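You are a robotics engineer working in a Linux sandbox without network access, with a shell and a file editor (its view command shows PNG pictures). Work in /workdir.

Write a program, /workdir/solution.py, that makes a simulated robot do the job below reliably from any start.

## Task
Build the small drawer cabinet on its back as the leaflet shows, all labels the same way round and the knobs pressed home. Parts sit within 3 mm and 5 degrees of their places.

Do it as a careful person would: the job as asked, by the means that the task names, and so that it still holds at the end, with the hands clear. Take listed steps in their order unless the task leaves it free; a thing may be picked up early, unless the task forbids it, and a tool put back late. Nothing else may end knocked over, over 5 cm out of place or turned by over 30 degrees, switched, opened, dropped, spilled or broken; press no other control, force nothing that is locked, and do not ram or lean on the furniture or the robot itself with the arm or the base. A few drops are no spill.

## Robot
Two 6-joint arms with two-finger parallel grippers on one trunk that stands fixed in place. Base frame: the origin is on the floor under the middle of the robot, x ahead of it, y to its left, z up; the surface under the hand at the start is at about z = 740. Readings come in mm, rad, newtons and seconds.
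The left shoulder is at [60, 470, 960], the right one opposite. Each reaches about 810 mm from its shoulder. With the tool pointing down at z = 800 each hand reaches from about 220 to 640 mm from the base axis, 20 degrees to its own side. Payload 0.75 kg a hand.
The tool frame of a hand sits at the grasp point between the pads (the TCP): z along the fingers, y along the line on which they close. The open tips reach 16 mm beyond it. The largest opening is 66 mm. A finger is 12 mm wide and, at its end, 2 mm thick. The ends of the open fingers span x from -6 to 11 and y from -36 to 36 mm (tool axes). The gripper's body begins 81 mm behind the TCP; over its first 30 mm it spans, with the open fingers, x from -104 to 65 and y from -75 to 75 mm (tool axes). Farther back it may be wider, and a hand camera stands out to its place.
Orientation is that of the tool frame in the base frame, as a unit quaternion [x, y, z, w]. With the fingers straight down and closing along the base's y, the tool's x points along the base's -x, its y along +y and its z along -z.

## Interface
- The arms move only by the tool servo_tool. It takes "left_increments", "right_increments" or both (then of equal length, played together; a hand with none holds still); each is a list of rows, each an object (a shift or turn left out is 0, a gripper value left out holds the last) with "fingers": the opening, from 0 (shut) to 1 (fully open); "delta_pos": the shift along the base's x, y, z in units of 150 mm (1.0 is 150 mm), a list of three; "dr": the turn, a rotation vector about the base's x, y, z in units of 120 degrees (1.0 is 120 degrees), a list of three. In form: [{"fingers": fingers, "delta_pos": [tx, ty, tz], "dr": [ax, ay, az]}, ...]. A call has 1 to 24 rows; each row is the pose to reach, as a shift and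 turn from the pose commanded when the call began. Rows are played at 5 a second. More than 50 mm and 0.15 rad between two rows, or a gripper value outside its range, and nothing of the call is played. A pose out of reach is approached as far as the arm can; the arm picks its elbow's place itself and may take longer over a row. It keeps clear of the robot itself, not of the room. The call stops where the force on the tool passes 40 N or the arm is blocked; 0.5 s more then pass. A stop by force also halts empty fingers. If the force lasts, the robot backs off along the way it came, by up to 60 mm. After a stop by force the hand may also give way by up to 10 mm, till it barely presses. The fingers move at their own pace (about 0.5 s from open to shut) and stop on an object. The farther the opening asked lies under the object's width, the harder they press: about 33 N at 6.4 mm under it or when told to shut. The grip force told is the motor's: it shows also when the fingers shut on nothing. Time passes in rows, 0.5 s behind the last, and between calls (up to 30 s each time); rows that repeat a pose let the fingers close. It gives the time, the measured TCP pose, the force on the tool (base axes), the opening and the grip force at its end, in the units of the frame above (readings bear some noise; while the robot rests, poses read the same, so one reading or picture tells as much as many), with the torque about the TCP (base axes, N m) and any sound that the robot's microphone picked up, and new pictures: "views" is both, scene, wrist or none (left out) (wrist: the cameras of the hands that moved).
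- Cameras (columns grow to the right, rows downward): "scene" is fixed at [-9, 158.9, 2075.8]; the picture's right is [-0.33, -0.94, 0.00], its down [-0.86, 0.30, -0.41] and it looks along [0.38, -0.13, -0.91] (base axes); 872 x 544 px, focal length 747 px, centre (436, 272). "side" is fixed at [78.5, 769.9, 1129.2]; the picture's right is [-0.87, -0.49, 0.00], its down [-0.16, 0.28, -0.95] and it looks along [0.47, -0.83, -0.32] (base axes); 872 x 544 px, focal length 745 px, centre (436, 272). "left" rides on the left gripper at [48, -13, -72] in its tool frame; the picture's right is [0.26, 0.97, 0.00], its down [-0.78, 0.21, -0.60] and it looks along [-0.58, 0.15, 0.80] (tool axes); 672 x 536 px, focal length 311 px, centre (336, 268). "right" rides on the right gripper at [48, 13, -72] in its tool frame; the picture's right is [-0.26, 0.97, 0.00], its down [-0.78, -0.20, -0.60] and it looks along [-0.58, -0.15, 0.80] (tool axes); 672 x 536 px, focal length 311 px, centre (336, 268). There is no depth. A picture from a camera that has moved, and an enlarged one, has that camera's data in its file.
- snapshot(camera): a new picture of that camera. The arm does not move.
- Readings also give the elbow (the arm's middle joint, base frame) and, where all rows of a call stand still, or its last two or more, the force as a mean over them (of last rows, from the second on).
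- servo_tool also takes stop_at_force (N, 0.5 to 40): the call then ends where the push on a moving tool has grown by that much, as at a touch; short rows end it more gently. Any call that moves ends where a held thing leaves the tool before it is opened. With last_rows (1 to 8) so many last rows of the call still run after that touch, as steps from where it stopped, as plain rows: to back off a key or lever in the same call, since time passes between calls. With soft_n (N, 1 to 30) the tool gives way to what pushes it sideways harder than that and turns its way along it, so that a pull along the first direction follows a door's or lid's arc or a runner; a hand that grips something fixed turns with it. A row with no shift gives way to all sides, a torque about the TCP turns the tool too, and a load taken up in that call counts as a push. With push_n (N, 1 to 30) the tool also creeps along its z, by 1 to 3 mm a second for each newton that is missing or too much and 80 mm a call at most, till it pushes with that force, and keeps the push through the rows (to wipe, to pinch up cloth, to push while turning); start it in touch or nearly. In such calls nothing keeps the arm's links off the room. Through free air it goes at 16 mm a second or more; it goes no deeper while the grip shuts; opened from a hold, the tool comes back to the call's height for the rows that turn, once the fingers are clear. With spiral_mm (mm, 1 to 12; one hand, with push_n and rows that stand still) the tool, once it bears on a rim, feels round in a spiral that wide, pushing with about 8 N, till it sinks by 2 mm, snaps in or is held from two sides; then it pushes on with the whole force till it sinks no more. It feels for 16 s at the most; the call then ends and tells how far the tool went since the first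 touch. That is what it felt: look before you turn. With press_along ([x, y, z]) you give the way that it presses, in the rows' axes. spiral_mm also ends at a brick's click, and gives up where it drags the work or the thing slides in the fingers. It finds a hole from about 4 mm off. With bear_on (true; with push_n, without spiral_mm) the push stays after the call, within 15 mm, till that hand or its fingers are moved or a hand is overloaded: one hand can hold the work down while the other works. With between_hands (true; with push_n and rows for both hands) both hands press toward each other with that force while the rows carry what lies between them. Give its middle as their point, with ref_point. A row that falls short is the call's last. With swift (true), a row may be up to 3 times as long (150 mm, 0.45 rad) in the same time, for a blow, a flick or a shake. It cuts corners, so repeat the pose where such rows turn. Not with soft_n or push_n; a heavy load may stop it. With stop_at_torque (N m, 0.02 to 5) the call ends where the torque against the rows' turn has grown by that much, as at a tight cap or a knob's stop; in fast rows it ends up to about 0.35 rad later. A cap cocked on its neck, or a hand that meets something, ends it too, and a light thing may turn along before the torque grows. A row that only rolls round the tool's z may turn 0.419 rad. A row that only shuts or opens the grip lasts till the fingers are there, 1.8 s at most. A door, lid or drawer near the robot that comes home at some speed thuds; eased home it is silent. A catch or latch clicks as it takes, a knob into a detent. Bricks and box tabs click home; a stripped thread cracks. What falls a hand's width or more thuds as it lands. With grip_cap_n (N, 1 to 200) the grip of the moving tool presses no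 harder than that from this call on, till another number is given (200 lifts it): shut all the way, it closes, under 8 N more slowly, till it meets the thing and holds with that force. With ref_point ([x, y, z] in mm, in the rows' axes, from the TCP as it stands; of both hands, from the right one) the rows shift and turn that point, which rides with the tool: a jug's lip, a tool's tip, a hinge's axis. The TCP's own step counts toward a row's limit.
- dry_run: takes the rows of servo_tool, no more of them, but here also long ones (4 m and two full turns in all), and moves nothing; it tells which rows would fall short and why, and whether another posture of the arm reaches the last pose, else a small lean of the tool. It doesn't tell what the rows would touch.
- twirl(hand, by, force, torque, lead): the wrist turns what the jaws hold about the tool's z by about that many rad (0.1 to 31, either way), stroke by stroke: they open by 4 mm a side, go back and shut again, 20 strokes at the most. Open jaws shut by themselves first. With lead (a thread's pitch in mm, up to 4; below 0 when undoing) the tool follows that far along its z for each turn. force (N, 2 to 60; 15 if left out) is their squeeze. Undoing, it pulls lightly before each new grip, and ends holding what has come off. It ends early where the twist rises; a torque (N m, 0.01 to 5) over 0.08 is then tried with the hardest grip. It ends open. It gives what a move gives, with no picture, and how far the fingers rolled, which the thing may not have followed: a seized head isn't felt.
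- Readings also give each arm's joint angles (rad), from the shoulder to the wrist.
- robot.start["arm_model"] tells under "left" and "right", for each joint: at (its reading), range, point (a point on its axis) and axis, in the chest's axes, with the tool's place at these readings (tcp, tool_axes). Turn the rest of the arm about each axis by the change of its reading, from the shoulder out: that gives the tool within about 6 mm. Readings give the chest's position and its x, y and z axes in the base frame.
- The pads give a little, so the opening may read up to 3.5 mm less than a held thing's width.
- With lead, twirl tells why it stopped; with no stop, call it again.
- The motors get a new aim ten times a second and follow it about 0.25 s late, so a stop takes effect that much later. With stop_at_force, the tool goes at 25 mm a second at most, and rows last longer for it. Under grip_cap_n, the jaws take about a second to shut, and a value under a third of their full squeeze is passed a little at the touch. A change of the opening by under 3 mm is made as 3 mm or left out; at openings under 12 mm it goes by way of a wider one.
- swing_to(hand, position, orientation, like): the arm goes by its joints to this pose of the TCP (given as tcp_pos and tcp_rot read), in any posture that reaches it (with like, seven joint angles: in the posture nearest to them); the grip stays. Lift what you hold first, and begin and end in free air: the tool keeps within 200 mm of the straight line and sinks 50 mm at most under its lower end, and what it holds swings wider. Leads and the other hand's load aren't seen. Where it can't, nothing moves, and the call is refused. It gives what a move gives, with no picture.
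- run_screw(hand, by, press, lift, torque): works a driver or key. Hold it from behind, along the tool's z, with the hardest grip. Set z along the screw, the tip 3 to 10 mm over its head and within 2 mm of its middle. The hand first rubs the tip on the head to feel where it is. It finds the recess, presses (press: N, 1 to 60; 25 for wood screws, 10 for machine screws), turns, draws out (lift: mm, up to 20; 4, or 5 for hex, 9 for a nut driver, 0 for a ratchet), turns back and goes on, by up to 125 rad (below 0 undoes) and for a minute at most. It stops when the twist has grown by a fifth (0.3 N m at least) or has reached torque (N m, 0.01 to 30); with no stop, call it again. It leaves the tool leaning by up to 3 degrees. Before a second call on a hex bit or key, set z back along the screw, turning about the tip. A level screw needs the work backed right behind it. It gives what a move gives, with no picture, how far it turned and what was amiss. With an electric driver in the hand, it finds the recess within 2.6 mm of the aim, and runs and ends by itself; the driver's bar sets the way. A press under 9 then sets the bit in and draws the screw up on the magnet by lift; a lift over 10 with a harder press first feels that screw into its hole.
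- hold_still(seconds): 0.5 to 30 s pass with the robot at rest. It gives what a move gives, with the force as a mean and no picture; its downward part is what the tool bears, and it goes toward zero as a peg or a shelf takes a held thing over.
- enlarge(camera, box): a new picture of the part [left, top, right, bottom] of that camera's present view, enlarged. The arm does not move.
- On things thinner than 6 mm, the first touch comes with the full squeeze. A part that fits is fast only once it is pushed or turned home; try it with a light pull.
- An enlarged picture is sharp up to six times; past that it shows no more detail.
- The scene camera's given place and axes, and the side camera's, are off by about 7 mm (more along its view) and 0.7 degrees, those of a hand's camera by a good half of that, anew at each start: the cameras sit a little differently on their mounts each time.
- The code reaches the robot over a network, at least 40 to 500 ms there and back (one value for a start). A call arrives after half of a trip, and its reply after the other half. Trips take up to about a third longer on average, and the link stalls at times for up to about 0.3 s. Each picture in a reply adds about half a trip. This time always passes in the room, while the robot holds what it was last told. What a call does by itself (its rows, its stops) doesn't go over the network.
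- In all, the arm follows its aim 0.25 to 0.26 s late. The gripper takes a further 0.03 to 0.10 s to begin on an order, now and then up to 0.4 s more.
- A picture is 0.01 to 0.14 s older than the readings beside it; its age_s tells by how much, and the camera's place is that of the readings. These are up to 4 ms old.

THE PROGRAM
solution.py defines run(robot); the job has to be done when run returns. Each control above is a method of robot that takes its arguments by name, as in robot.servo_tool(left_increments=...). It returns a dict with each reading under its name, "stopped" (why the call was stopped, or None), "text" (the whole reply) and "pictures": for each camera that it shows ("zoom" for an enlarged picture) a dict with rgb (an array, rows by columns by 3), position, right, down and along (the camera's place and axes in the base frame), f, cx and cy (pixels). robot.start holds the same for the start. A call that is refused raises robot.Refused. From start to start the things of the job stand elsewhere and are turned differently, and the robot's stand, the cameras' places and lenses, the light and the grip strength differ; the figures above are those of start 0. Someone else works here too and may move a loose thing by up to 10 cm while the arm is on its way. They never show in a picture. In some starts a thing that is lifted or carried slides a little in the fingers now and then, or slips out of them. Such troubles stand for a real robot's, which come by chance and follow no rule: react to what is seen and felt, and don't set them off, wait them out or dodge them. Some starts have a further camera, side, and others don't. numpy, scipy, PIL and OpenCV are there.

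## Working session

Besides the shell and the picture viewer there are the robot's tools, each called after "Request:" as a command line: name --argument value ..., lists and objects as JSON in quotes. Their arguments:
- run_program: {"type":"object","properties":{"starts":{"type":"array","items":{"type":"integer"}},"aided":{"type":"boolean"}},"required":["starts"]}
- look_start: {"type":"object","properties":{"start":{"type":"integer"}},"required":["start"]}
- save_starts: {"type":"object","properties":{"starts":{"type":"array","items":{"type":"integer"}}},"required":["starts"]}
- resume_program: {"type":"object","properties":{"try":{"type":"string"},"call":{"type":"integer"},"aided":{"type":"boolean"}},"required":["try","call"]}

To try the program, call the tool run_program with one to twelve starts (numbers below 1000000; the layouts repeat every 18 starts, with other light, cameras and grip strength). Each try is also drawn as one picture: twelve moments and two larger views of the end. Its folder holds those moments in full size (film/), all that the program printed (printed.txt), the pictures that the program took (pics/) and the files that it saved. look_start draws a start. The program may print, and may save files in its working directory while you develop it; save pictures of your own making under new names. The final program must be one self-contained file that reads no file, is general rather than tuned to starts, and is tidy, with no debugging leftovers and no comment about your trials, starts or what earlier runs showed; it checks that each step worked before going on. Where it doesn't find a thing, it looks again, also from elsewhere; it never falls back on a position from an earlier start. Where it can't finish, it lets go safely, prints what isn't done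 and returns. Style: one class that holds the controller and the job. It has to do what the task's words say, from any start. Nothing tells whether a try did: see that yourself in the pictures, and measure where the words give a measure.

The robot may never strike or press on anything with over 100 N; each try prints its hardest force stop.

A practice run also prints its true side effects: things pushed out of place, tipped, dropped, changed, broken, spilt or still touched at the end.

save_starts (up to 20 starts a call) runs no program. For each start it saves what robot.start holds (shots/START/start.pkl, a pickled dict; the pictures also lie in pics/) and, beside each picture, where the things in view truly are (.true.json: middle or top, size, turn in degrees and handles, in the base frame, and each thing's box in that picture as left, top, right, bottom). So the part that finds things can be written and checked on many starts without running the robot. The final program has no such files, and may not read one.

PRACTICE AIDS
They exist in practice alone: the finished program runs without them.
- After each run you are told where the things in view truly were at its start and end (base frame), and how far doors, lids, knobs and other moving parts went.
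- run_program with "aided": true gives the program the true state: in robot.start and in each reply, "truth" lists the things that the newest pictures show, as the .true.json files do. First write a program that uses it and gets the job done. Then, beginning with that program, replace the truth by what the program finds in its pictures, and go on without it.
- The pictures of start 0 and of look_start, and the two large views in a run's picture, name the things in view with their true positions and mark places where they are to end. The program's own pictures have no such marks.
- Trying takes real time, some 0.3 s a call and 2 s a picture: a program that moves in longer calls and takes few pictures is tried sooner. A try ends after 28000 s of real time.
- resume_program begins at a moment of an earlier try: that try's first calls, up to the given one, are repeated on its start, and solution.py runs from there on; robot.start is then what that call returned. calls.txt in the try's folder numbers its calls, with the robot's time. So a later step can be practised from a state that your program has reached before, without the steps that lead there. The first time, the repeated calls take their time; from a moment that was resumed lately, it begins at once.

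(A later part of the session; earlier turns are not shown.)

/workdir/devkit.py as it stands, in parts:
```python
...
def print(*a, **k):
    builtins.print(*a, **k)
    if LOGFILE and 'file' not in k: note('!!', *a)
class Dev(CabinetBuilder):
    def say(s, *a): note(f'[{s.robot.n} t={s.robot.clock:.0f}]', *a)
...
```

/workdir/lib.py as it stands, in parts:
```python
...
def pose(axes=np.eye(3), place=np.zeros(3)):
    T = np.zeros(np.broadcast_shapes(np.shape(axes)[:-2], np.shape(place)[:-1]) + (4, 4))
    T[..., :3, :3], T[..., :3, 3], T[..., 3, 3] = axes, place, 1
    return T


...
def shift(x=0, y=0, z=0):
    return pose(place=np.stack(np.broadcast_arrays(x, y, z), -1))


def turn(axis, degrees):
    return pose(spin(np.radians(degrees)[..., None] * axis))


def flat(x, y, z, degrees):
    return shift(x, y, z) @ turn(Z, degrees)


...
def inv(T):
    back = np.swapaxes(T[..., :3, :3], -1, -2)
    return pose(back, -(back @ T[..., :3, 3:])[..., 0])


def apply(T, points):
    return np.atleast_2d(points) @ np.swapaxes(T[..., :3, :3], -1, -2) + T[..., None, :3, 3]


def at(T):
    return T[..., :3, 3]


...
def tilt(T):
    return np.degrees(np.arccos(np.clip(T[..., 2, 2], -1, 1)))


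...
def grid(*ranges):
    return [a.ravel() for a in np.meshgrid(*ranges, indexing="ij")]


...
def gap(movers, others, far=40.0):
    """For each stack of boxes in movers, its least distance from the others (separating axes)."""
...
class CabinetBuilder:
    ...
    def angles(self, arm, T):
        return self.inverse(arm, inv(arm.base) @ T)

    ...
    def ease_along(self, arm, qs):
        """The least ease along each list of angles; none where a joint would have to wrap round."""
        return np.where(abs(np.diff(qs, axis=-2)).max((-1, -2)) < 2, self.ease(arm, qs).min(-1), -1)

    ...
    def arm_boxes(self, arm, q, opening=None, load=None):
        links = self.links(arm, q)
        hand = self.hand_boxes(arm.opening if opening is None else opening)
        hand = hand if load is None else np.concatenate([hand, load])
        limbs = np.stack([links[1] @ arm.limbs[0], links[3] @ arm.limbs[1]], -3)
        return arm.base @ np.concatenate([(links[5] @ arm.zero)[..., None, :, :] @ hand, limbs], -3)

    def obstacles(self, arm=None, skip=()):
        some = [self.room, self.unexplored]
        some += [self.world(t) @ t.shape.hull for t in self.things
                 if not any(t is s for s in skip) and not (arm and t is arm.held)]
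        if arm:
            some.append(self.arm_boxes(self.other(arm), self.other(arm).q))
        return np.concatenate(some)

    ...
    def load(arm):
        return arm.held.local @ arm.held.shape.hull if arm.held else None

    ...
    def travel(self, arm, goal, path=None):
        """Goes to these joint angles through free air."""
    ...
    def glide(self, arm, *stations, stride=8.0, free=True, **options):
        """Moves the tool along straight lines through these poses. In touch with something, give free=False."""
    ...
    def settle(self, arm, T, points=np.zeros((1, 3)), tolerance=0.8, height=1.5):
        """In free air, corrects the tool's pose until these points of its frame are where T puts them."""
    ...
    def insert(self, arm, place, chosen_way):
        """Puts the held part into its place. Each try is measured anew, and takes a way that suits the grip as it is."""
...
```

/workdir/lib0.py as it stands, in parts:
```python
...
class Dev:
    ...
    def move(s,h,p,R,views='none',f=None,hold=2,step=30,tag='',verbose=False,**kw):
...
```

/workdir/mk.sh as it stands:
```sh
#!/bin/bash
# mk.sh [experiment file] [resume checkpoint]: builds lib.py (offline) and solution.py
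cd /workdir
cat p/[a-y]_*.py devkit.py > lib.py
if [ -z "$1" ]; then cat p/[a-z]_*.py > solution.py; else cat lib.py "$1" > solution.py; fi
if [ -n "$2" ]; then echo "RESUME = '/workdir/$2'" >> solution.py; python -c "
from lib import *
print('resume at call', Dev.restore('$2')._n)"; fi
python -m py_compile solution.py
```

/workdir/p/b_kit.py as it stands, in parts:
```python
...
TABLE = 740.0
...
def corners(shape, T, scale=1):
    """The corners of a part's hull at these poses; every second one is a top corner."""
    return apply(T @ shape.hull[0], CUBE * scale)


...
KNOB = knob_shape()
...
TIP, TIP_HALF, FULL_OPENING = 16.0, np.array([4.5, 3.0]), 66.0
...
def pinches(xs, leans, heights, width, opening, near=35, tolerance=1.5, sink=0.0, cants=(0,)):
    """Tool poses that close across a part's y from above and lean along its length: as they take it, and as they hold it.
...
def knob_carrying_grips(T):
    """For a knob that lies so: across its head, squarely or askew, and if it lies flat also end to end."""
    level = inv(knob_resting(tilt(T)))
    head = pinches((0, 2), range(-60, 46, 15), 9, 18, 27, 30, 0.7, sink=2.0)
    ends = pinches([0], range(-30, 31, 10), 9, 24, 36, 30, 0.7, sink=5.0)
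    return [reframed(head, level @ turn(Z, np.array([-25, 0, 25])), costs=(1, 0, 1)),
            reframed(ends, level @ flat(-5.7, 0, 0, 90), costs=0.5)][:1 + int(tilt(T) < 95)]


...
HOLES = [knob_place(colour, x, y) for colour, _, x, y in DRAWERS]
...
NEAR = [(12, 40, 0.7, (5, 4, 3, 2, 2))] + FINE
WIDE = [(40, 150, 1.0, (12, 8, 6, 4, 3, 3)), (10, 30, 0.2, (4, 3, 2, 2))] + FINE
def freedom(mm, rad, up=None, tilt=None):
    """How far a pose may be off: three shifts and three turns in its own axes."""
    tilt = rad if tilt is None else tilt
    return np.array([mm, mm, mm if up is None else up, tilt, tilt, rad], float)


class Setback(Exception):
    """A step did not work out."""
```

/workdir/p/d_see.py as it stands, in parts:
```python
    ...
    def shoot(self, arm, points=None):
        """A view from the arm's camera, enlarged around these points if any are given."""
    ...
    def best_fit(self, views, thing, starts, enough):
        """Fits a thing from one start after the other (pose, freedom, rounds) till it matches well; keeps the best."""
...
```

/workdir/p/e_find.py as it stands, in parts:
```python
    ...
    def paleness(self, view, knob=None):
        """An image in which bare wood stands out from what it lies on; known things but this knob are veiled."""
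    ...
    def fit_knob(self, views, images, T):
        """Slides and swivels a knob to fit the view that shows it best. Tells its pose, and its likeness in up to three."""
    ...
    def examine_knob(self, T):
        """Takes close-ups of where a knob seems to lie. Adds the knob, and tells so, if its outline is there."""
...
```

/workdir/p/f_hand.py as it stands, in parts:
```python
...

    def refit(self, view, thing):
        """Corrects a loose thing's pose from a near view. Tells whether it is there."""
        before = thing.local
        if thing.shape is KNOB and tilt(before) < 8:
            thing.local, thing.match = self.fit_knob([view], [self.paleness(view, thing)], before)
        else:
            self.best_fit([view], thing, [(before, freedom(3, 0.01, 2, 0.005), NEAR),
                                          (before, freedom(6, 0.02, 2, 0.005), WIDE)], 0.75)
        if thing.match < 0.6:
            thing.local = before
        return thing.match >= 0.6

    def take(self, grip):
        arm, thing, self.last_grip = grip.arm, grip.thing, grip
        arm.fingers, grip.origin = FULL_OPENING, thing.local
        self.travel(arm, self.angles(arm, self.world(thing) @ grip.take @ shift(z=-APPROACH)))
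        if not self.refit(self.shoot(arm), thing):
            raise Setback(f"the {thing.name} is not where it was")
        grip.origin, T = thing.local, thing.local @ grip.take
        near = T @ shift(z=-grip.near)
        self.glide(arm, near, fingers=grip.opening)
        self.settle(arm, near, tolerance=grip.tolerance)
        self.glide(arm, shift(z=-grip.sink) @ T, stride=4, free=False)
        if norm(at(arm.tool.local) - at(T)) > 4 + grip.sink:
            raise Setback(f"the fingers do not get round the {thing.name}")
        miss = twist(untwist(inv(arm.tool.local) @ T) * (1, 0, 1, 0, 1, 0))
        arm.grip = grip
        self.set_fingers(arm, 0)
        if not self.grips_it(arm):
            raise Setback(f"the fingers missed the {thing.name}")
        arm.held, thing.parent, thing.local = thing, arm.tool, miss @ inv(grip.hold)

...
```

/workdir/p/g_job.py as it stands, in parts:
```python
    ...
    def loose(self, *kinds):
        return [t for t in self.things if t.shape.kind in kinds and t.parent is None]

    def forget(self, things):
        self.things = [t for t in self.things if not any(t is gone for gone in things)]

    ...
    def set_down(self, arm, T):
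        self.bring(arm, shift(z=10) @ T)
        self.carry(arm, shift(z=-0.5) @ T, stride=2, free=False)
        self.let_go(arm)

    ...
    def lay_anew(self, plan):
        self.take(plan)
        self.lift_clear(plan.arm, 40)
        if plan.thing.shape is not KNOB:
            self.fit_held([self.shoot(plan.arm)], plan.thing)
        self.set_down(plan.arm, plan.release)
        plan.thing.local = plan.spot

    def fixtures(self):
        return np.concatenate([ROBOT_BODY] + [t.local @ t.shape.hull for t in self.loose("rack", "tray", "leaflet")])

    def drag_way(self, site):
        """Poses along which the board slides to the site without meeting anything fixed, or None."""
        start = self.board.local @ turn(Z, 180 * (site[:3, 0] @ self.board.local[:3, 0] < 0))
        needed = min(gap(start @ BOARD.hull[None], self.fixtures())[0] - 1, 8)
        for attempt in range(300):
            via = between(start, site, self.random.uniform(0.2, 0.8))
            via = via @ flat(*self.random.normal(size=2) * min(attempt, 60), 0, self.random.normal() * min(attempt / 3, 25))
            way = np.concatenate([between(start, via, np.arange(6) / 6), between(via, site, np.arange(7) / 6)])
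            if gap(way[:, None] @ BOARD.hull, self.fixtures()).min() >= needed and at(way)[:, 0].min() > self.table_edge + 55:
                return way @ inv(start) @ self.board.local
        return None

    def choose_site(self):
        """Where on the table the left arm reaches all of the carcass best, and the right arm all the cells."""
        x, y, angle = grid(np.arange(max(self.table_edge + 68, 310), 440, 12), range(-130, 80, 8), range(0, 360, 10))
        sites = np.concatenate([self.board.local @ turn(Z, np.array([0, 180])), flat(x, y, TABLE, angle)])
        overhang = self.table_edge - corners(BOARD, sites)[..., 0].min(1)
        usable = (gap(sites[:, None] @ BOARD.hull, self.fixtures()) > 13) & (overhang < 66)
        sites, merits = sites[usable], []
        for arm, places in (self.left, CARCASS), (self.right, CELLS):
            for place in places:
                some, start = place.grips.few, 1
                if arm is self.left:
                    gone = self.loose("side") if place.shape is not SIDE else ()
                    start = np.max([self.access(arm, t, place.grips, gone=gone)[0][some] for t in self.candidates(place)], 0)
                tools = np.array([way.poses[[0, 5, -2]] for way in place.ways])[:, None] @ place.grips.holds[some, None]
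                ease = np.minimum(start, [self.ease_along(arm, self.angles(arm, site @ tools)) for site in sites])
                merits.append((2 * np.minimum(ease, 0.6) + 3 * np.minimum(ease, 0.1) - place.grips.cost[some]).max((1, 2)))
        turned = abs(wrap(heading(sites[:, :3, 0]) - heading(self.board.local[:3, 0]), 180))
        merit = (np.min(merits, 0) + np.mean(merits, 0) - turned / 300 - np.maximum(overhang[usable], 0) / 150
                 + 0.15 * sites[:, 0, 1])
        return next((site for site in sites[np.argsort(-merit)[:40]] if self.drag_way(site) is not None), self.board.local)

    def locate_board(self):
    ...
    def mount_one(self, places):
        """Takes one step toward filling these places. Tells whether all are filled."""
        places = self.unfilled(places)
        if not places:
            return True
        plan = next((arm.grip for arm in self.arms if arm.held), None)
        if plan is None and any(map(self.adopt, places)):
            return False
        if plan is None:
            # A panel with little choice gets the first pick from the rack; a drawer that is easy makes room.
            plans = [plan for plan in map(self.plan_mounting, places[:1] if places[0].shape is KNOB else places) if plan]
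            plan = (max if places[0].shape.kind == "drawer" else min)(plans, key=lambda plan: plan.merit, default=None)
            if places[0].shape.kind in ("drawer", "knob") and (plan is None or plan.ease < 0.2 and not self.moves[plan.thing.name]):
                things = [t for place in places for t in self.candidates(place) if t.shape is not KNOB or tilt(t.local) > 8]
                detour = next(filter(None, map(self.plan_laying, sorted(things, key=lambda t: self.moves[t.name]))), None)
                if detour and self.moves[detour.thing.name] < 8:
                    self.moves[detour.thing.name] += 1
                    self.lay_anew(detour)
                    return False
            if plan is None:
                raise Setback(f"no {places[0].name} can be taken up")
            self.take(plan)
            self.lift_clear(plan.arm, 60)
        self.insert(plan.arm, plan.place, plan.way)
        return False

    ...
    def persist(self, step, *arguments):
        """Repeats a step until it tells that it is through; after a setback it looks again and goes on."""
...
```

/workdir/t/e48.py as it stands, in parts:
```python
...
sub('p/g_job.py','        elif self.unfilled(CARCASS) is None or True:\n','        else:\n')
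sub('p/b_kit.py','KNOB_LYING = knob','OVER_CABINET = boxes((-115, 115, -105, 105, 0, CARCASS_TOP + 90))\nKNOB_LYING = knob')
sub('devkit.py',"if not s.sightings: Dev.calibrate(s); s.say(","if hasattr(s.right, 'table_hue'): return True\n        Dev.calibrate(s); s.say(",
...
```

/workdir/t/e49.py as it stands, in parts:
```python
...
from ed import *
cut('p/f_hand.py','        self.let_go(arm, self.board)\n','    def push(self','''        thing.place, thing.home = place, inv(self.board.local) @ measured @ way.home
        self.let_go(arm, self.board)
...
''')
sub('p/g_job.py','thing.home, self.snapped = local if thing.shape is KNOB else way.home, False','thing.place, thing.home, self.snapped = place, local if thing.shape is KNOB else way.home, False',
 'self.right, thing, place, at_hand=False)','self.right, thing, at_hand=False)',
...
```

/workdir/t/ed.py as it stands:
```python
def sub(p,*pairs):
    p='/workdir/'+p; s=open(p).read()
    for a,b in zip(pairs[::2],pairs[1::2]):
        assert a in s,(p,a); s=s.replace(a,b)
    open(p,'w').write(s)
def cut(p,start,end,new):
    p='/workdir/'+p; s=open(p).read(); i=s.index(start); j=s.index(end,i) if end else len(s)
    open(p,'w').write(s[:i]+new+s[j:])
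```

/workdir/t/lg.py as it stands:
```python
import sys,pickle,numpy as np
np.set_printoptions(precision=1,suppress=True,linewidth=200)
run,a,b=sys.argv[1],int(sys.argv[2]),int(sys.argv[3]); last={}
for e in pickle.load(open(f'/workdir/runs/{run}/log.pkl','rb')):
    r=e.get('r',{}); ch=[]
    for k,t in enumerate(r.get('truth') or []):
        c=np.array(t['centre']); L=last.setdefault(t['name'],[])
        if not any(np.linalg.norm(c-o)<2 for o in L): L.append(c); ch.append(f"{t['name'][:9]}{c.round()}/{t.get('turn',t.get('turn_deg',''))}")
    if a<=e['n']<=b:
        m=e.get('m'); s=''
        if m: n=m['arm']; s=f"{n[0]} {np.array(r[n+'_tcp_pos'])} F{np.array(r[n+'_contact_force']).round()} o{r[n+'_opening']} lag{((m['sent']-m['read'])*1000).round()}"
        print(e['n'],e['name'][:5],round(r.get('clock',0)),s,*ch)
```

```bash
cd /workdir && ls shots/13 shots/13/pics shots/31/pics; python - <<'E'
import json,glob
for f in glob.glob('shots/13/pics/*scene.true.json')+glob.glob('shots/31/pics/*scene.true.json'):
    j=json.load(open(f))
    for t in (j if isinstance(j,list) else j.get('things',j)): print({k:v for k,v in t.items() if k in('name','centre','size','turn','turn_deg','middle')})
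    print()
E
python - <<'E'
import cv2,glob,numpy as np
a=cv2.imread('/workdir/shots/13/pics/000_scene.png'); b=cv2.imread('/workdir/shots/13/pics/000_right.png')
a=cv2.resize(a[60:400,250:800],None,fx=2,fy=2,interpolation=cv2.INTER_CUBIC)
W=np.zeros((680,1100+672,3),np.uint8); W[:,:1100]=a; W[:536,1100:]=b; cv2.imwrite('/tmp/m.png',W)
E
```

```text
shots/13:
pics
start.pkl

shots/13/pics:
000_left.json
000_left.png
000_left.true.json
000_right.json
000_right.png
000_right.true.json
000_scene.json
000_scene.png
000_scene.true.json
000_side.json
000_side.png
000_side.true.json

shots/31/pics:
000_left.json
000_left.png
000_left.true.json
000_right.json
000_right.png
000_right.true.json
000_scene.json
000_scene.png
000_scene.true.json
000_side.json
000_side.png
000_side.true.json
{'name': 'grooved back board', 'centre': [532.0, 3.0, 746.0], 'size': [222.0, 198.0, 12.0]}
{'name': 'housed side panel', 'centre': [489.0, 348.0, 796.0], 'size': [178.0, 9.0, 96.0]}
{'name': 'housed side panel', 'centre': [486.0, 204.0, 796.0], 'size': [178.0, 9.0, 96.0]}
{'name': 'slotted panel', 'centre': [487.0, 240.0, 792.0], 'size': [187.0, 6.0, 88.0]}
{'name': 'short upright', 'centre': [488.0, 312.0, 792.0], 'size': [101.0, 6.0, 88.0]}
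{'name': 'plain panel', 'centre': [490.0, 384.0, 792.0], 'size': [187.0, 6.0, 88.0]}
{'name': 'plain panel', 'centre': [488.0, 276.0, 792.0], 'size': [187.0, 6.0, 88.0]}
{'name': 'plain panel', 'centre': [486.0, 168.0, 792.0], 'size': [187.0, 6.0, 88.0]}
{'name': 'red drawer box', 'centre': [665.0, -344.0, 763.0], 'size': [87.0, 47.0, 88.0]}
{'name': 'yellow drawer box', 'centre': [378.0, -95.0, 763.0], 'size': [87.0, 47.0, 88.0]}
{'name': 'green drawer box', 'centre': [424.0, -295.0, 796.0], 'size': [87.0, 47.0, 88.0]}
{'name': 'blue drawer box', 'centre': [545.0, -248.0, 796.0], 'size': [87.0, 47.0, 88.0]}
{'name': 'wide drawer box', 'centre': [485.0, -380.0, 796.0], 'size': [181.0, 47.0, 88.0]}
{'name': 'wooden knob', 'centre': [332.0, -195.0, 758.0], 'size': [18.0, 18.0, 24.0]}
{'name': 'wooden knob', 'centre': [332.0, -245.0, 758.0], 'size': [18.0, 18.0, 24.0]}
{'name': 'wooden knob', 'centre': [332.0, -295.0, 758.0], 'size': [18.0, 18.0, 24.0]}

{'name': 'grooved back board', 'centre': [532.0, 3.0, 746.0], 'size': [222.0, 198.0, 12.0]}
{'name': 'housed side panel', 'centre': [489.0, 348.0, 796.0], 'size': [178.0, 9.0, 96.0]}
{'name': 'housed side panel', 'centre': [486.0, 204.0, 796.0], 'size': [178.0, 9.0, 96.0]}
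{'name': 'slotted panel', 'centre': [487.0, 240.0, 792.0], 'size': [187.0, 6.0, 88.0]}
{'name': 'short upright', 'centre': [488.0, 312.0, 792.0], 'size': [101.0, 6.0, 88.0]}
{'name': 'plain panel', 'centre': [490.0, 384.0, 792.0], 'size': [187.0, 6.0, 88.0]}
{'name': 'plain panel', 'centre': [488.0, 276.0, 792.0], 'size': [187.0, 6.0, 88.0]}
{'name': 'plain panel', 'centre': [486.0, 168.0, 792.0], 'size': [187.0, 6.0, 88.0]}
{'name': 'red drawer box', 'centre': [665.0, -344.0, 763.0], 'size': [87.0, 47.0, 88.0]}
{'name': 'yellow drawer box', 'centre': [378.0, -95.0, 763.0], 'size': [87.0, 47.0, 88.0]}
{'name': 'green drawer box', 'centre': [424.0, -295.0, 796.0], 'size': [87.0, 47.0, 88.0]}
{'name': 'blue drawer box', 'centre': [545.0, -248.0, 796.0], 'size': [87.0, 47.0, 88.0]}
{'name': 'wide drawer box', 'centre': [485.0, -380.0, 796.0], 'size': [181.0, 47.0, 88.0]}
{'name': 'wooden knob', 'centre': [332.0, -195.0, 758.0], 'size': [18.0, 18.0, 24.0]}
{'name': 'wooden knob', 'centre': [332.0, -245.0, 758.0], 'size': [18.0, 18.0, 24.0]}
{'name': 'wooden knob', 'centre': [332.0, -295.0, 758.0], 'size': [18.0, 18.0, 24.0]}
```

View /tmp/m.png

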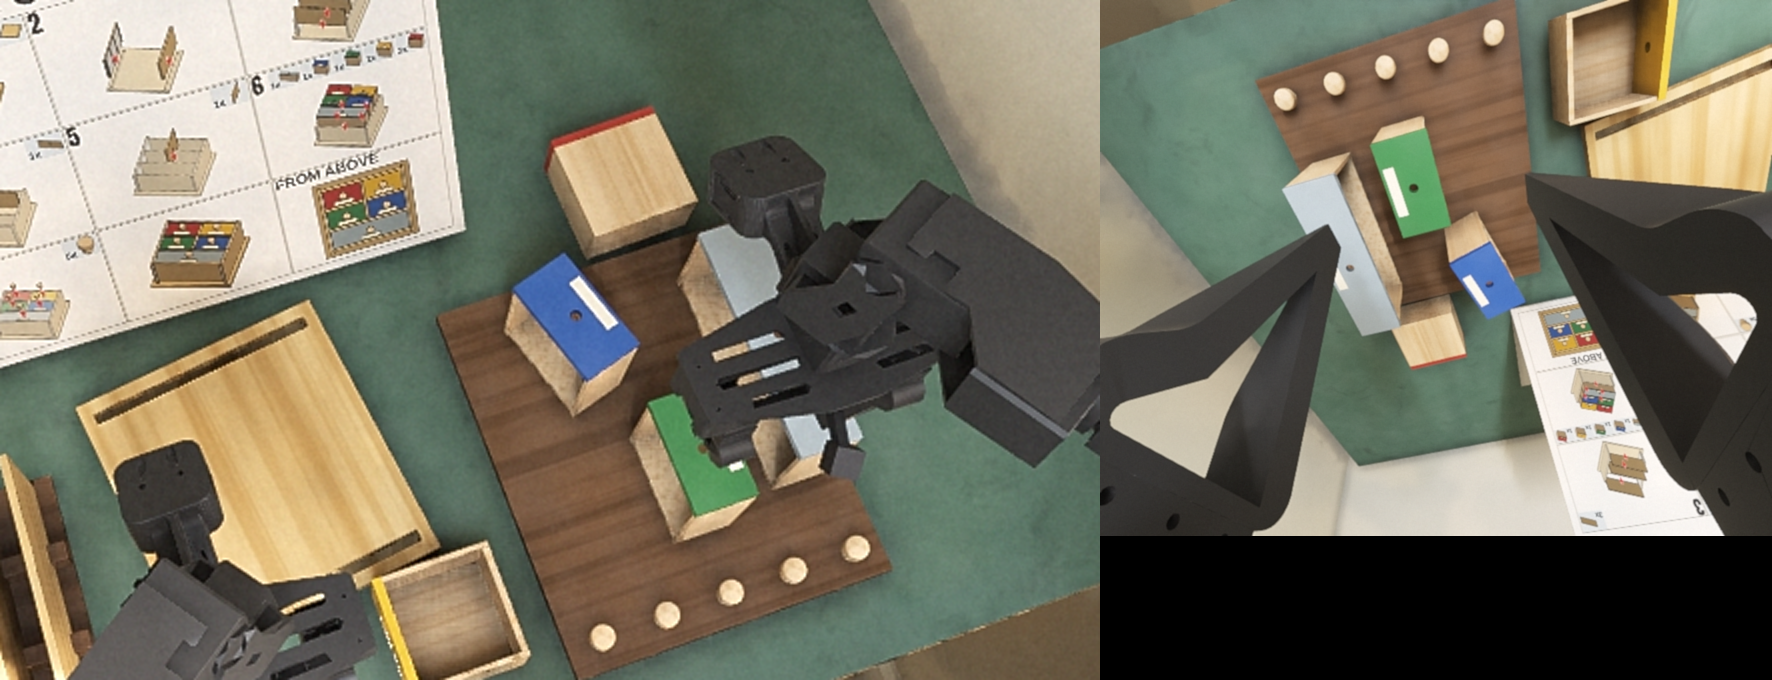

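```bash
cd /workdir && python - <<'E'
import sys; sys.path.insert(0,'t')
from ed import *
sub('p/b_kit.py','ends = pinches([0], range(-30, 31, 10), 9, 24, 36, 30, 0.7, sink=5.0)','ends = pinches((0, -3, 3), range(-30, 31, 10), 9, 24, 34, 30, 0.7, sink=5.0)')
sub('p/g_job.py','''        self.set_down(plan.arm, plan.release)
        plan.thing.local = plan.spot
''','''        self.set_down(plan.arm, plan.release)
        self.follow(plan.thing, plan.spot)

    def follow(self, thing, T):
        """Notes that a thing was moved to this pose. A knob rolls, so it is looked at again."""
        thing.local = T
        if thing.shape is KNOB:
            self.forget([thing])
            if not self.examine_knob(T):
                raise Setback("the knob has rolled away")

    def nudge(self, knob):
        """Pushes a knob that no grip gets round into the open, with shut fingertips. Tells whether there is a way."""
        hull, arm, others = knob.local @ KNOB.hull, self.right, self.obstacles(skip=[knob])
        way, height, side, lean, roll = grid(range(0, 360, 30), (5, 14), range(0, 360, 60), (0, 20, 40), range(0, 360, 90))
        frames = flat(*at(hull[0])[:2], TABLE + height, way)
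        behind = apply(inv(frames), corners(KNOB, knob.local))[..., 0].min(1)[:, None]
        tools = turn(Z, side) @ turn(Y, lean) @ turn(Z, roll) @ turn(X, 180) @ shift(-3, 0, -TIP)
        paths = frames[:, None] @ shift(behind + (-12, -12, 0, 12, 6), 0, np.array([35, 0, 0, 0, 35])) @ tools[:, None]
        moves = pose(place=frames[:, None, :3, 0] * np.array([0, 4, 18])[:, None])
        now, soon, last = (gap(move[:, None] @ hull, others[len(self.room):], 15.0) for move in np.moveaxis(moves, 1, 0))
        qs = self.angles(arm, paths)
        ease, hands = self.ease_along(arm, qs), self.arm_boxes(arm, qs, 0)
        usable = (ease > 0) & (soon > now - 0.5) & (last > now + 5) & (at(moves[:, 2] @ hull)[:, 0] > self.table_edge + 25)
        usable[usable] = ((gap(hands[usable].reshape(usable.sum(), -1, 4, 4), others, 4.0) > 1.5)
                          & (gap(hands[usable, 1], hull, 4.0) > 1.5)) if usable.any() else []
        if not usable.any():
            return False
        k = np.where(usable, last + 10 * np.minimum(ease, 0.5) - lean / 10 - height / 5, -np.inf).argmax()
        arm.fingers = 0
        self.travel(arm, qs[k, 0])
        self.settle(arm, paths[k, 0])
        self.glide(arm, paths[k, 1], stride=4, free=False)
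        self.glide(arm, *paths[k, 2:4], stride=1, free=False)
        self.glide(arm, paths[k, 4], stride=4, free=False)
        arm.fingers = FULL_OPENING
        self.follow(knob, moves[k, 2] @ knob.local)
        return True
''','''                    self.lay_anew(detour)
                    return False
''','''                    self.lay_anew(detour)
                    return False
                if plan is None and any(self.nudge(t) for t in things if t.shape is KNOB):
                    return False
''')
E
cat > x/e21.py <<'E'
def experiment(d):
    d.persist(d.mount_one, HOLES)
E
cat > x/e22.py <<'E'
def experiment(d):
    k=d.loose('knob')[0]; d.say('nudge', d.nudge(k))
    d.persist(d.mount_one, HOLES)
E
./mk.sh x/e21.py runs/051_start22/ck_0710.pkl
```

```text
resume at call 710
```

Request:
resume_program --try "051_start22" --call 710 --aided true

```text
start 22: the program ran to its end; ended at 1702 s after 62 calls; force stops 0; side effects: none; picture: runs/052_start22/film.png
truly, at the start (base frame, mm): grooved back board middle [458.0, -2.0, 746.0], turned -80.0 degrees; housed side panel middle [470.0, 347.0, 796.0], turned 0.0 degrees; housed side panel middle [470.0, 203.0, 796.0], turned 0.0 degrees; slotted panel middle [470.0, 239.0, 792.0], turned 0.0 degrees; short upright middle [470.0, 311.0, 792.0], turned 0.0 degrees; plain panel middle [470.0, 383.0, 792.0], turned 0.0 degrees; plain panel middle [470.0, 275.0, 792.0], turned 0.0 degrees; plain panel middle [470.0, 167.0, 792.0], turned 0.0 degrees; red drawer box middle [649.0, -315.0, 791.0], turned 23.0 degrees; yellow drawer box middle [377.0, -175.0, 796.0], turned -5.0 degrees; green drawer box middle [409.0, -270.0, 796.0], turned -103.0 degrees; blue drawer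 box middle [550.0, -213.0, 796.0], turned -2.0 degrees; wide drawer box middle [528.0, -402.0, 796.0], turned -103.0 degrees; wooden knob middle [301.0, -187.0, 748.0], turned -171.0 degrees; wooden knob middle [335.0, -240.0, 758.0], turned 88.0 degrees; wooden knob middle [333.0, -290.0, 758.0], turned 88.0 degrees
truly, at the end (base frame, mm): grooved back board middle [358.0, 15.0, 746.0], turned -99.0 degrees; housed side panel middle [373.0, 109.0, 792.0], turned 171.0 degrees; housed side panel middle [343.0, -80.0, 792.0], turned -9.0 degrees; slotted panel middle [385.0, 10.0, 796.0], turned -99.0 degrees; short upright middle [385.0, 10.0, 796.0], turned 171.0 degrees; plain panel middle [278.0, 27.0, 796.0], turned -99.0 degrees; plain panel middle [332.0, 19.0, 796.0], turned 81.0 degrees; plain panel middle [438.0, 3.0, 796.0], turned -99.0 degrees; red drawer box middle [419.0, 53.0, 796.0], turned -98.0 degrees; yellow drawer box middle [404.0, -40.0, 796.0], turned -99.0 degrees; green drawer box middle [365.0, 61.0, 796.0], turned -99.0 degrees; blue drawer box middle [351.0, -32.0, 796.0], turned -99.0 degrees; wide drawer box middle [305.0, 23.0, 796.0], turned -99.0 degrees; wooden knob middle [404.0, -40.0, 846.0], turned -85.0 degrees; wooden knob middle [305.0, 23.0, 846.0], turned -171.0 degrees; wooden knob middle [351.0, -32.0, 846.0], turned 135.0 degrees
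done 17 of 17; calls 772 cpu 10
```

```bash
cd /workdir && cat runs/052_start22/log.txt; python t/lg.py 052_start22 710 735; ./mk.sh x/e22.py runs/051_start22/ck_0710.pkl
```

```text
[710 t=1576] CK 16 done
[710 t=1576] take knob right merit 2.8 lean 0 [ 300. -197.  744.] for -
[713 t=1588]   refit knob True 0.89 [-1.2 -0.4  0.9  0.2  0.  -0. ]
[717 t=1594]   taken: open 24.2 moved [-1.1 -1.1  0.6  0.2  0.  -0.3]
[718 t=1596] set down [ 428. -300.  756.] [ 0.48 -0.83  0.29]
[733 t=1621]   knob? [ 428. -300.  756.] True [ 427. -296.  756.] tilt 73.0 heading -61.0
[733 t=1621] CK 16 done
[733 t=1621] take knob right merit 1.2 lean 46 [ 427. -296.  756.] for [47. 54. 94.]
[735 t=1628]   refit knob True 0.89 [ 0.5  0.8  3.1 -0.   0.  -0. ]
[738 t=1633]   taken: open 16.6 moved [ 0.6  0.7  2.6 -0.   0.2  0.2]
[751 t=1657]   watch: board [ 0.1  0.8 -1.2  0.1  0.1 -0. ] held [-1.1 -0.   1.   0.   1.6 -0. ] 0.75 230
[760 t=1678]   lead_in True [ 0.3 -1.3  1.  -0.7 -0.4  0.4]
[768 t=1693]   pressing [407. -41. 876.] right lean 0.0 board [-0.1 -0.6 -0.1 -0.   0.  -0.1]
[772 t=1702]   press True
!! done 17 of 17; calls 772 cpu 10
711 servo 1584  grooved b[358.  15. 746.]/ housed si[373. 109. 792.]/ housed si[344. -80. 792.]/ slotted p[385.  10. 796.]/ short upr[385.  10. 796.]/ plain pan[278.  27. 796.]/ plain pan[332.  19. 796.]/ plain pan[439.   3. 796.]/ red drawe[419.  54. 796.]/ yellow dr[404. -40. 796.]/ green dra[365.  61. 796.]/ blue draw[351. -32. 796.]/ wide draw[305.  23. 796.]/ wooden kn[ 301. -187.  748.]/ wooden kn[305.  23. 846.]/ wooden kn[351. -32. 846.]/
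712 servo 1588 r [ 294.9 -187.7  817. ] F[-3. -4.  1.] o65.6 lag[ -1.  -1. -16.   1.  -2.  -7.]
713 snaps 0 
714 servo 1589 r [ 296.4 -186.4  793. ] F[2. 1. 3.] o33.6 lag[-3. -0. -3.  1.  3.  2.]
715 servo 1590 r [ 294.9 -188.1  791.3] F[-0.  0.  1.] o33.6 lag[-5. -3. -3.  0.  5.  1.]
716 servo 1593 r [ 295.9 -189.9  757.2] F[-2. -1.  4.] o33.6 lag[ -2.  -4.   1.  -3. -14.   5.]
717 servo 1594 r [ 296.9 -188.8  756.9] F[1. 3. 5.] o24.2 lag[-2. -4. -1. -3. -2.  3.]
718 servo 1596 r [ 296.1 -188.9  795.4] F[-0. -0. -6.] o24.2 lag[ -4. -28. -15.   1.   8.   1.] wooden kn[ 301. -188.  787.]/
719 servo 1600  wooden kn[ 380. -249.  787.]/
720 servo 1603 r [ 437.5 -313.1  792.5] F[-4. -0.  2.] o24.2 lag[ -1.  -5. -17.   2.   4.   4.] wooden kn[ 432. -314.  785.]/
721 servo 1605 r [ 437.9 -310.3  779.7] F[ 0. -0.  3.] o24.2 lag[ 2. -1. -3.  2. -5. -1.] wooden kn[ 432. -311.  771.]/
722 servo 1607 r [ 438.2 -309.8  768.5] F[-1. -1.  8.] o24.2 lag[ 0. -1. -1. -3. -7. -3.] wooden kn[ 432. -310.  760.]/
723 servo 1609 r [ 438.3 -309.8  768.5] F[0. 0. 2.] o33.2 lag[ 0. -1. -2. -2. -4.  0.]
724 servo 1612 r [ 437.  -308.5  806.5] F[ 0.  0. -5.] o33.2 lag[ -2. -29. -19.   2.  11.  -6.]
725 servo 1613 r [ 426.7 -329.3  854.4] F[ 8.  3. -2.] o33.2 lag[ -4. -27.   2.   4.  -6.  -3.]
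726 snaps 0 
727 enlar 0 
728 servo 1618 r [ 476.7 -330.5  847.3] F[-10.  -1.   0.] o33.2 lag[  0.  -6. -14.  -0.   5.  -2.]
729 snaps 0 
730 enlar 0 
731 servo 1621 r [ 438.1 -256.6  826. ] F[-8. -7.  1.] o33.2 lag[  3.  -7. -12.  -7.   5.  -4.]
732 snaps 0 
733 enlar 0 
734 servo 1628 r [ 462.6 -355.7  817.1] F[-6.  0.  3.] o66.0 lag[ 3. -6. -6.  7. -6. -7.]
735 snaps 0 
resume at call 710
```

Request:
resume_program --try "051_start22" --call 710 --aided true

```text
start 22: the program ran to its end; ended at 1742 s after 82 calls; force stops 0; side effects: none; picture: runs/053_start22/film.png
truly, at the start (base frame, mm): grooved back board middle [458.0, -2.0, 746.0], turned -80.0 degrees; housed side panel middle [470.0, 347.0, 796.0], turned 0.0 degrees; housed side panel middle [470.0, 203.0, 796.0], turned 0.0 degrees; slotted panel middle [470.0, 239.0, 792.0], turned 0.0 degrees; short upright middle [470.0, 311.0, 792.0], turned 0.0 degrees; plain panel middle [470.0, 383.0, 792.0], turned 0.0 degrees; plain panel middle [470.0, 275.0, 792.0], turned 0.0 degrees; plain panel middle [470.0, 167.0, 792.0], turned 0.0 degrees; red drawer box middle [649.0, -315.0, 791.0], turned 23.0 degrees; yellow drawer box middle [377.0, -175.0, 796.0], turned -5.0 degrees; green drawer box middle [409.0, -270.0, 796.0], turned -103.0 degrees; blue drawer box middle [550.0, -213.0, 796.0], turned -2.0 degrees; wide drawer box middle [528.0, -402.0, 796.0], turned -103.0 degrees; wooden knob middle [301.0, -187.0, 748.0], turned -171.0 degrees; wooden knob middle [335.0, -240.0, 758.0], turned 88.0 degrees; wooden knob middle [333.0, -290.0, 758.0], turned 88.0 degrees
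truly, at the end (base frame, mm): grooved back board middle [358.0, 15.0, 746.0], turned -99.0 degrees; housed side panel middle [373.0, 109.0, 792.0], turned 171.0 degrees; housed side panel middle [343.0, -80.0, 792.0], turned -9.0 degrees; slotted panel middle [384.0, 10.0, 796.0], turned -99.0 degrees; short upright middle [385.0, 10.0, 796.0], turned 171.0 degrees; plain panel middle [278.0, 27.0, 796.0], turned -99.0 degrees; plain panel middle [331.0, 19.0, 796.0], turned 81.0 degrees; plain panel middle [438.0, 3.0, 796.0], turned -99.0 degrees; red drawer box middle [419.0, 53.0, 796.0], turned -98.0 degrees; yellow drawer box middle [405.0, -40.0, 796.0], turned -99.0 degrees; green drawer box middle [365.0, 61.0, 796.0], turned -99.0 degrees; blue drawer box middle [351.0, -32.0, 796.0], turned -99.0 degrees; wide drawer box middle [305.0, 23.0, 796.0], turned -99.0 degrees; wooden knob middle [405.0, -40.0, 846.0], turned -130.0 degrees; wooden knob middle [305.0, 23.0, 846.0], turned -171.0 degrees; wooden knob middle [351.0, -32.0, 846.0], turned 135.0 degrees
done 17 of 17; calls 792 cpu 15
```

```bash
cd /workdir && cat runs/053_start22/log.txt; python t/lg.py 053_start22 710 730
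```

```text
[727 t=1605]   knob? [ 284. -188.  744.] True [ 297. -194.  749.] tilt 90.0 heading 78.0
[727 t=1605] nudge True
[727 t=1605] CK 16 done
[727 t=1605] take knob right merit 3.0 lean 0 [ 297. -194.  749.] for -
[730 t=1618]   refit knob True 0.94 [-1.2  0.3  1.5  0.  -0.  -0. ]
[735 t=1626]   taken: open 23.4 moved [-1.1  0.3  2.6  0.1 -0.  -0. ]
[736 t=1628] set down [ 428. -299.  761.] [ 0.5  -0.87  0.01]
[752 t=1655]   knob? [ 428. -300.  756.] True [ 428. -299.  762.] tilt 91.0 heading -61.0
[752 t=1655] CK 16 done
[752 t=1655] take knob right merit 0.6 lean 48 [ 428. -299.  762.] for [47. 54. 94.]
[755 t=1666]   refit knob True 0.83 [-0.1  1.2  1.1 -0.  -0.  -0. ]
[759 t=1673]   taken: open 16.6 moved [-0.2  2.   0.8  0.5  0.   0.2]
[771 t=1694]   watch: board [ 0.4  1.  -1.   0.2  0.  -0. ] held [-1.2  0.   1.5  1.5  1.9 -0. ] 0.71 215
[780 t=1714]   lead_in True [-0.4 -0.5  1.6 -0.4  0.4  0.2]
[788 t=1732]   pressing [407. -40. 876.] right lean 0.0 board [-0.  -0.9 -0.1 -0.  -0.  -0.2]
[792 t=1742]   press True
!! done 17 of 17; calls 792 cpu 15
711 servo 1578 r [ 325.8 -202.8  805. ] F[-4. -4.  3.] o0.0 lag[ -5.  -4. -17.   1.   4.  -2.] grooved b[358.  15. 746.]/ housed si[373. 109. 792.]/ housed si[344. -80. 792.]/ slotted p[385.  10. 796.]/ short upr[385.  10. 796.]/ plain pan[278.  27. 796.]/ plain pan[332.  19. 796.]/ plain pan[439.   3. 796.]/ red drawe[419.  54. 796.]/ yellow dr[404. -40. 796.]/ green dra[365.  61. 796.]/ blue draw[351. -32. 796.]/ wide draw[305.  23. 796.]/ wooden kn[ 301. -187.  748.]/ wooden kn[305.  23. 846.]/ wooden kn[351. -32. 846.]/
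712 servo 1579 r [ 325.9 -202.9  804.8] F[-3. -2.  0.] o0.0 lag[ -4.  -4. -15.  -1.  10.   3.]
713 servo 1580 r [ 324.2 -204.6  804.7] F[-4. -4.  1.] o0.0 lag[-2. -5. -9.  0. -1.  1.]
714 servo 1581 r [ 325.1 -204.6  804.6] F[0. 0. 2.] o0.0 lag[ -1.  -9.  -0.   5. -10.  -8.]
715 servo 1584 r [ 326.6 -203.5  770.8] F[0. 0. 3.] o0.0 lag[ -0.  -3.   2.  10. -10. -12.]
716 servo 1587 
717 servo 1590 r [ 308.6 -192.   771.5] F[5. 3. 0.] o0.0 lag[  8. -23.   3.   6.  -8.  -1.] wooden kn[ 298. -183.  749.]/
718 servo 1594 r [ 309.5 -194.2  803.5] F[-1. -1. -6.] o0.0 lag[ -2. -29. -14.  -2.   3.  -6.]
719 servo 1596 r [ 213.7 -113.6  902.3] F[-0. -1. -5.] o65.5 lag[ -1. -31.  -8.  -6.   2.   8.]
720 snaps 0 
721 enlar 0 
722 servo 1600 r [ 337.6 -182.   874.7] F[1. 1. 2.] o65.5 lag[ 1. -7.  2.  5. -8.  4.]
723 snaps 0 
724 enlar 0 
725 servo 1605 r [ 336.5 -287.7  885.9] F[ 7.  2. -4.] o65.5 lag[ -4. -17.  -3.   7.   5.  -5.]
726 snaps 0 
727 enlar 0 
728 servo 1614 
729 servo 1618 r [ 290.2 -185.4  814.4] F[-4. -4.  2.] o65.5 lag[  1.  -2. -14.  -6.  -7.  -6.]
730 snaps 0 
```

```bash
cd /workdir && python - <<'E'
import sys; sys.path.insert(0,'t')
from ed import *
sub('p/g_job.py','range(0, 360, 30), (5, 14), range','range(0, 360, 30), (5, 13.6), range','flat(*at(hull[0])[:2], TABLE + height, way)','flat(*apply(knob.local, 17 * Z)[0, :2], TABLE + height, way)','(-12, -12, 0, 12, 6)','(-12, -12, 0, 16, 10)')
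cut('p/f_hand.py','    def refit(','        if thing.match < 0.6:','''    def refit(self, arm, thing):
        """Corrects a loose thing's pose from the hand that is about to take it. Tells whether it is there."""
        before = thing.local
        if thing.shape is KNOB and tilt(before) < 8:
            view = self.shoot(arm)
            thing.local, thing.match = self.fit_knob([view], [self.paleness(view, thing)], before)
        else:
            view = self.shoot(arm, corners(KNOB, before, 2) if thing.shape is KNOB else None)
            self.best_fit([view], thing, [(before, freedom(3, 0.01, 2, 0.005), NEAR),
                                          (before, freedom(6, 0.02, 2, 0.005), WIDE)], 0.75)
''')
sub('p/f_hand.py','self.refit(self.shoot(arm), thing)','self.refit(arm, thing)')
E
for s in 19 28 30; do echo == $s; grep -n -B7 -A9 '!! Setback' runs/051_start$s/log.txt | cut -c1-190; done
```

```text
== 19
19-[116 t=346] take side left merit 2.0 lean 5 [423. 108. 748.] for [-96.   0.   4.]
20-[118 t=352]   refit side True 0.85 [-0.3 -0.3  0.4 -0.   0.1 -0.1]
21-[121 t=359]   taken: open 8.2 moved [ 0.2 -0.7 -0.  -0.1  0.  -0.1]
22-[134 t=392]   watch: board [-4.6  0.   0.1 -0.   0.  -0.1] held [ 2.2 -4.7 -0.  -0.7 -0.7  0.5] 0.89 1195
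23-[145 t=422]   lead_in True [-0.1  3.1  0.9 -0.  -0.3  0.5]
24-[151 t=436]   misplaced 11.2 0.93 302 [-2.2  5.2 -4.5 -2.3 -0.7  0.1]
25-[158 t=448]   misplaced 6.5 0.62 1250 [-3.2  7.8 -0.5  1.1  0.6 -0.1]
26:!! Setback: the side does not sit in its place.
27-[158 t=448] CK RECOVER
28-[169 t=468]   find_panel 0.94 [230. -40. 745.] 0.0
29-[169 t=468] CK 1 done
30-[169 t=468] take side right merit 2.3 lean 0 [230. -40. 745.] for [-96.   0.   4.]
31-[172 t=479]   refit side True 0.92 [-0.4 -0.  -0.9 -0.  -0.   0. ]
32-[175 t=486]   taken: open 8.2 moved [-0.4 -1.  -1.6 -0.3  0.   0.4]
33-[186 t=509]   watch: board [-0.5 -1.1 -0.6 -0.   0.   0.3] held [ 0.3  0.8  1.5  0.2  0.2 -0.2] 0.83 1084
34-[194 t=535]   lead_in True [-1.1  1.3  0.4 -0.   0.3 -0.1]
35-[198 t=542]   misplaced 1.0 0.95 148 [-0.4  0.1  0.1 -0.  -0.3  0. ]
--
86-[419 t=1155]   watch: board [-0.2 -0.3  0.7  0.2  0.1  0.2] held [ 1.1  0.5 -0.1  0.1 -0.4  0.2] 0.88 202
87-[428 t=1185]   lead_in True [ 0.6 -0.4 16.1 -0.2 -0.1 -0. ]
88-[432 t=1192]   misplaced 1.1 0.91 163 [ 0.  -0.6 -0.6  0.   0.3  0.1]
89-[432 t=1192] CK 9 done
90-[432 t=1192] take red drawer right merit 1.9 lean 1 [ 494. -402.  752.] for [-47.  54.  12.]
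91-[435 t=1201]   refit drawer False 0.09 [0. 0. 0. 0. 0. 0.]
92-[435 t=1201]   taken: open 65.6 moved [0. 0. 0. 0. 0. 0.]
93:!! Setback: the red drawer is not where it was.
94-[435 t=1201] CK RECOVER
95-[455 t=1241] loose: red(493,-348,1.0) gre(373,-393,1.0) yel(379,-308,1.0) kno(272,-487,1.0) kno(280,-387,1.0) kno(284,-337,1.0) kno(287,-286,1.0)
96-[455 t=1241] CK 9 done
97-[455 t=1241] take red drawer right merit 1.9 lean 0 [ 493. -348.  752.] for [-47.  54.  12.]
98-[458 t=1274]   refit drawer True 1.0 [-0.1 -0.  -0.2  0.   0.  -0.1]
99-[461 t=1281]   taken: open 46.6 moved [-0.  -0.1 -0.4 -0.1 -0.  -0.3]
100-[466 t=1294]   watch: board [-0.5 -0.1  0.1  0.  -0.1 -0.1] held [ 0.5 -0.3  0.3 -0.  -0.3  0.2] 0.97 201
101-[476 t=1324]   lead_in True [-0.2 -0.8 15.3 -0.2  0.1 -0.2]
102-[480 t=1331]   misplaced 1.0 0.99 192 [-0.4  0.6  0.1 -0.  -0.1  0. ]
--
144-[653 t=1764]   refit knob True 0.82 [ 2.3 -0.8  0.   0.   0.   0. ]
145-[656 t=1771]   taken: open 16.7 moved [ 1.8 -0.8 -0.2  0.1  0.1  0.2]
146-[669 t=1798]   watch: board [-2.7  0.2  0.1  0.1  0.   0.3] held [ 0.9 -0.2  0.2  0.1 -1.7 -0. ] 0.86 236
147-[678 t=1827]   lead_in True [ 0.7  0.1  1.  -0.2  0.1 -0.1]
148-[684 t=1840]   pressing [288.  -1. 875.] right lean 0.0 board [ 0.1  0.1  0.3  0.2 -0.1 -0.1]
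149-[690 t=1853]   press True
150-[690 t=1853] CK 16 done
151:!! Setback: no knob can be taken up.
152-[690 t=1853] CK RECOVER
153-[710 t=1890] loose: kno(275,-438,1.0)
154-[710 t=1890] CK 16 done
155-[710 t=1890] take knob right merit 1.3 lean 30 [ 275. -438.  746.] for [47. 54. 94.]
156-[712 t=1898]   refit knob True 0.79 [1.3 0.1 0.  0.  0.  0. ]
157-[716 t=1908]   taken: open 16.7 moved [ 0.9  0.9 -0.3  0.3  0.1  0. ]
158-[729 t=1937]   watch: board [ 0.4  0.3 -0.8 -0.1  0.  -0.1] held [ 1.1  0.4 -0.1  1.8 -2.4 -0. ] 0.85 239
159-[738 t=1964]   lead_in True [-0.2 -0.5  1.  -0.3  0.2 -0.1]
160-[746 t=1984]   pressing [383. -18. 874.] right lean 0.0 board [ 0.1  0.3  0.4  0.1 -0.1  0.1]
== 28
31-[176 t=451] CK 2 done
32-[176 t=451] take plain panel left merit -0.1 lean 45 [523. 110. 748.] for [ 0. 81. 12.]
33-[179 t=462]   refit plain panel True 0.88 [ 0.6 -0.2 -0.3  0.  -0.  -0.1]
34-[182 t=468]   taken: open 5.0 moved [ 3.  -0.6  0.6 -0.2 -0.5 -0.2]
35-[193 t=489]   watch: board [ 2.6 -1.1  0.1 -0.1  0.   0.6] held [-1.9  0.6  0.8  0.4  0.1  0.2] 0.8 816
36-[203 t=527]   latch_in False [ 0.   2.7  9.4 -0.1 -0.8  0.7]
37-[205] STOPPED stopped in row 10 (left hand): the force on the tool passed its limit at 40 N (the readings are from after the stop); the commanded pose is now the measured one
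38:!! Setback: the left arm was stopped: stopped in row 10 (left hand): the force on the tool passed its limit at 40 N (the readings are from after the stop); the commanded pose is now the m
39-[205 t=533] CK RECOVER
40-[221 t=561]   watch: board [-0.7 -0.6 -0.7 -0.1  0.  -0.2] held [ 0.1 -0.1 -0.1 -0.2 -0.4 -0.1] 0.99 772
41-[231 t=599]   latch_in True [-0.1  0.3  0.5 -0.  -0.  -0. ]
42-[235 t=606]   misplaced 1.1 0.96 148 [-0.1  0.4 -0.2 -0.   0.4 -0.2]
43-[235 t=606] CK 3 done
44-[235 t=606] take plain panel left merit 2.2 lean 5 [526. 326. 748.] for [  0. -81.  12.]
45-[237 t=612]   refit plain panel True 0.99 [ 1.  -0.1 -0.9 -0.   0.  -0.1]
46-[241 t=619]   taken: open 5.0 moved [ 0.8  0.  -1.2  0.1  0.1  0.1]
47-[253 t=644]   watch: board [-0.5  0.3  0.5 -0.  -0.   0.1] held [-0.5  0.1  1.4 -0.1 -0.4 -0.2] 0.99 649
--
113-[560 t=1382]   lead_in True [-0.4 -0.1 15.7 -0.   0.  -0.2]
114-[564 t=1388]   misplaced 2.7 1.0 134 [ 1.4 -0.3  2.3 -0.  -0.1  0. ]
115-[570 t=1394]   misplaced 0.8 0.95 693 [-0.3 -0.5  0.2  0.  -0.   0.1]
116-[570 t=1394] CK 11 done
117-[570 t=1394] take yellow drawer right merit 3.4 lean 40 [ 513. -285.  796.] for -
118-[572 t=1408]   refit drawer False 0.41 [0. 0. 0. 0. 0. 0.]
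119-[572 t=1408]   taken: open 66.0 moved [0. 0. 0. 0. 0. 0.]
120:!! Setback: the yellow drawer is not where it was.
121-[572 t=1408] CK RECOVER
122-[592 t=1439] loose: yel(524,-359,0.0) kno(373,-458,1.0) kno(376,-408,1.0) kno(379,-357,1.0) kno(381,-307,1.0) kno(384,-256,1.0)
123-[592 t=1439] CK 11 done
124-[592 t=1439] take yellow drawer right merit 0.3 lean 55 [ 524. -359.  795.] for [47. 54. 12.]
125-[595 t=1456]   refit drawer True 0.97 [ 0.5  0.1 -0.6  0.3 -0.  -0.1]
126-[598 t=1461]   taken: open 46.5 moved [ 0.7  1.8 -1.   0.6 -0.1  0.2]
127-[603 t=1472]   watch: board [ 0.4 -0.2  0.3 -0.1  0.   0.5] held [-0.1 -1.2 -0.8 -0.9 -0.3 -0.4] 0.9 163
128-[612 t=1497]   lead_in True [ 0.  -0.3 16.7 -0.  -0.   0.2]
129-[616 t=1502]   misplaced 0.9 1.0 134 [-0.2  0.3  0.5 -0.1 -0.2  0. ]
== 30
30-[173 t=498]   watch: board [ 0.7 -1.3  0.2  0.  -0.   0.6] held [ 0.8 -0.5  0.6 -0.4 -0.5 -0.1] 0.87 1547
31-[181 t=521]   lead_in True [ 2.   1.3 -0.2 -0.1 -0.1  0.2]
32-[185 t=527]   misplaced 0.8 0.99 151 [-0.1  0.2 -0.3  0.1  0.3 -0. ]
33-[185 t=527] CK 2 done
34-[185 t=527] take plain panel left merit 0.9 lean 40 [515. 117. 748.] for [ 0. 81. 12.]
35-[188 t=539]   refit plain panel False 0.56 [0. 0. 0. 0. 0. 0.]
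36-[188 t=539]   taken: open 65.5 moved [0. 0. 0. 0. 0. 0.]
37:!! Setback: the plain panel is not where it was.
38-[188 t=539] CK RECOVER
39-[199 t=560]   find_panel 0.98 [514. 117. 748.] 0.0
40-[199 t=560] CK 2 done
41-[199 t=560] take plain panel left merit 1.1 lean 40 [514. 117. 748.] for [ 0. 81. 12.]
42-[201 t=567]   refit plain panel False 0.57 [0. 0. 0. 0. 0. 0.]
43-[201 t=567]   taken: open 65.5 moved [0. 0. 0. 0. 0. 0.]
44:!! Setback: the plain panel is not where it was.
45-[201 t=567] CK RECOVER
46-[214 t=588]   find_panel 0.96 [514. 117. 748.] 0.0
47-[214 t=588] CK 2 done
48-[214 t=588] take plain panel left merit 1.1 lean 40 [514. 117. 748.] for [ 0. 81. 12.]
49-[216 t=596]   refit plain panel True 0.61 [ 1.7  0.3 -1.6  0.  -0.1 -0.1]
50-[219 t=603]   taken: open 4.9 moved [ 2.7  0.1 -1.2  0.2 -0.1 -0.1]
51-[230 t=626]   watch: board [ 0.3  0.1 -0.5 -0.  -0.  -0. ] held [-0.7 -0.2  0.3  0.   0.4  0.2] 0.95 790
52-[240 t=669]   latch_in True [ 0.5 -0.5  0.1 -0.2 -0.1  0. ]
53-[244 t=675]   misplaced 0.7 0.91 188 [ 0.1  0.5  0.2  0.1 -0.  -0.3]
```

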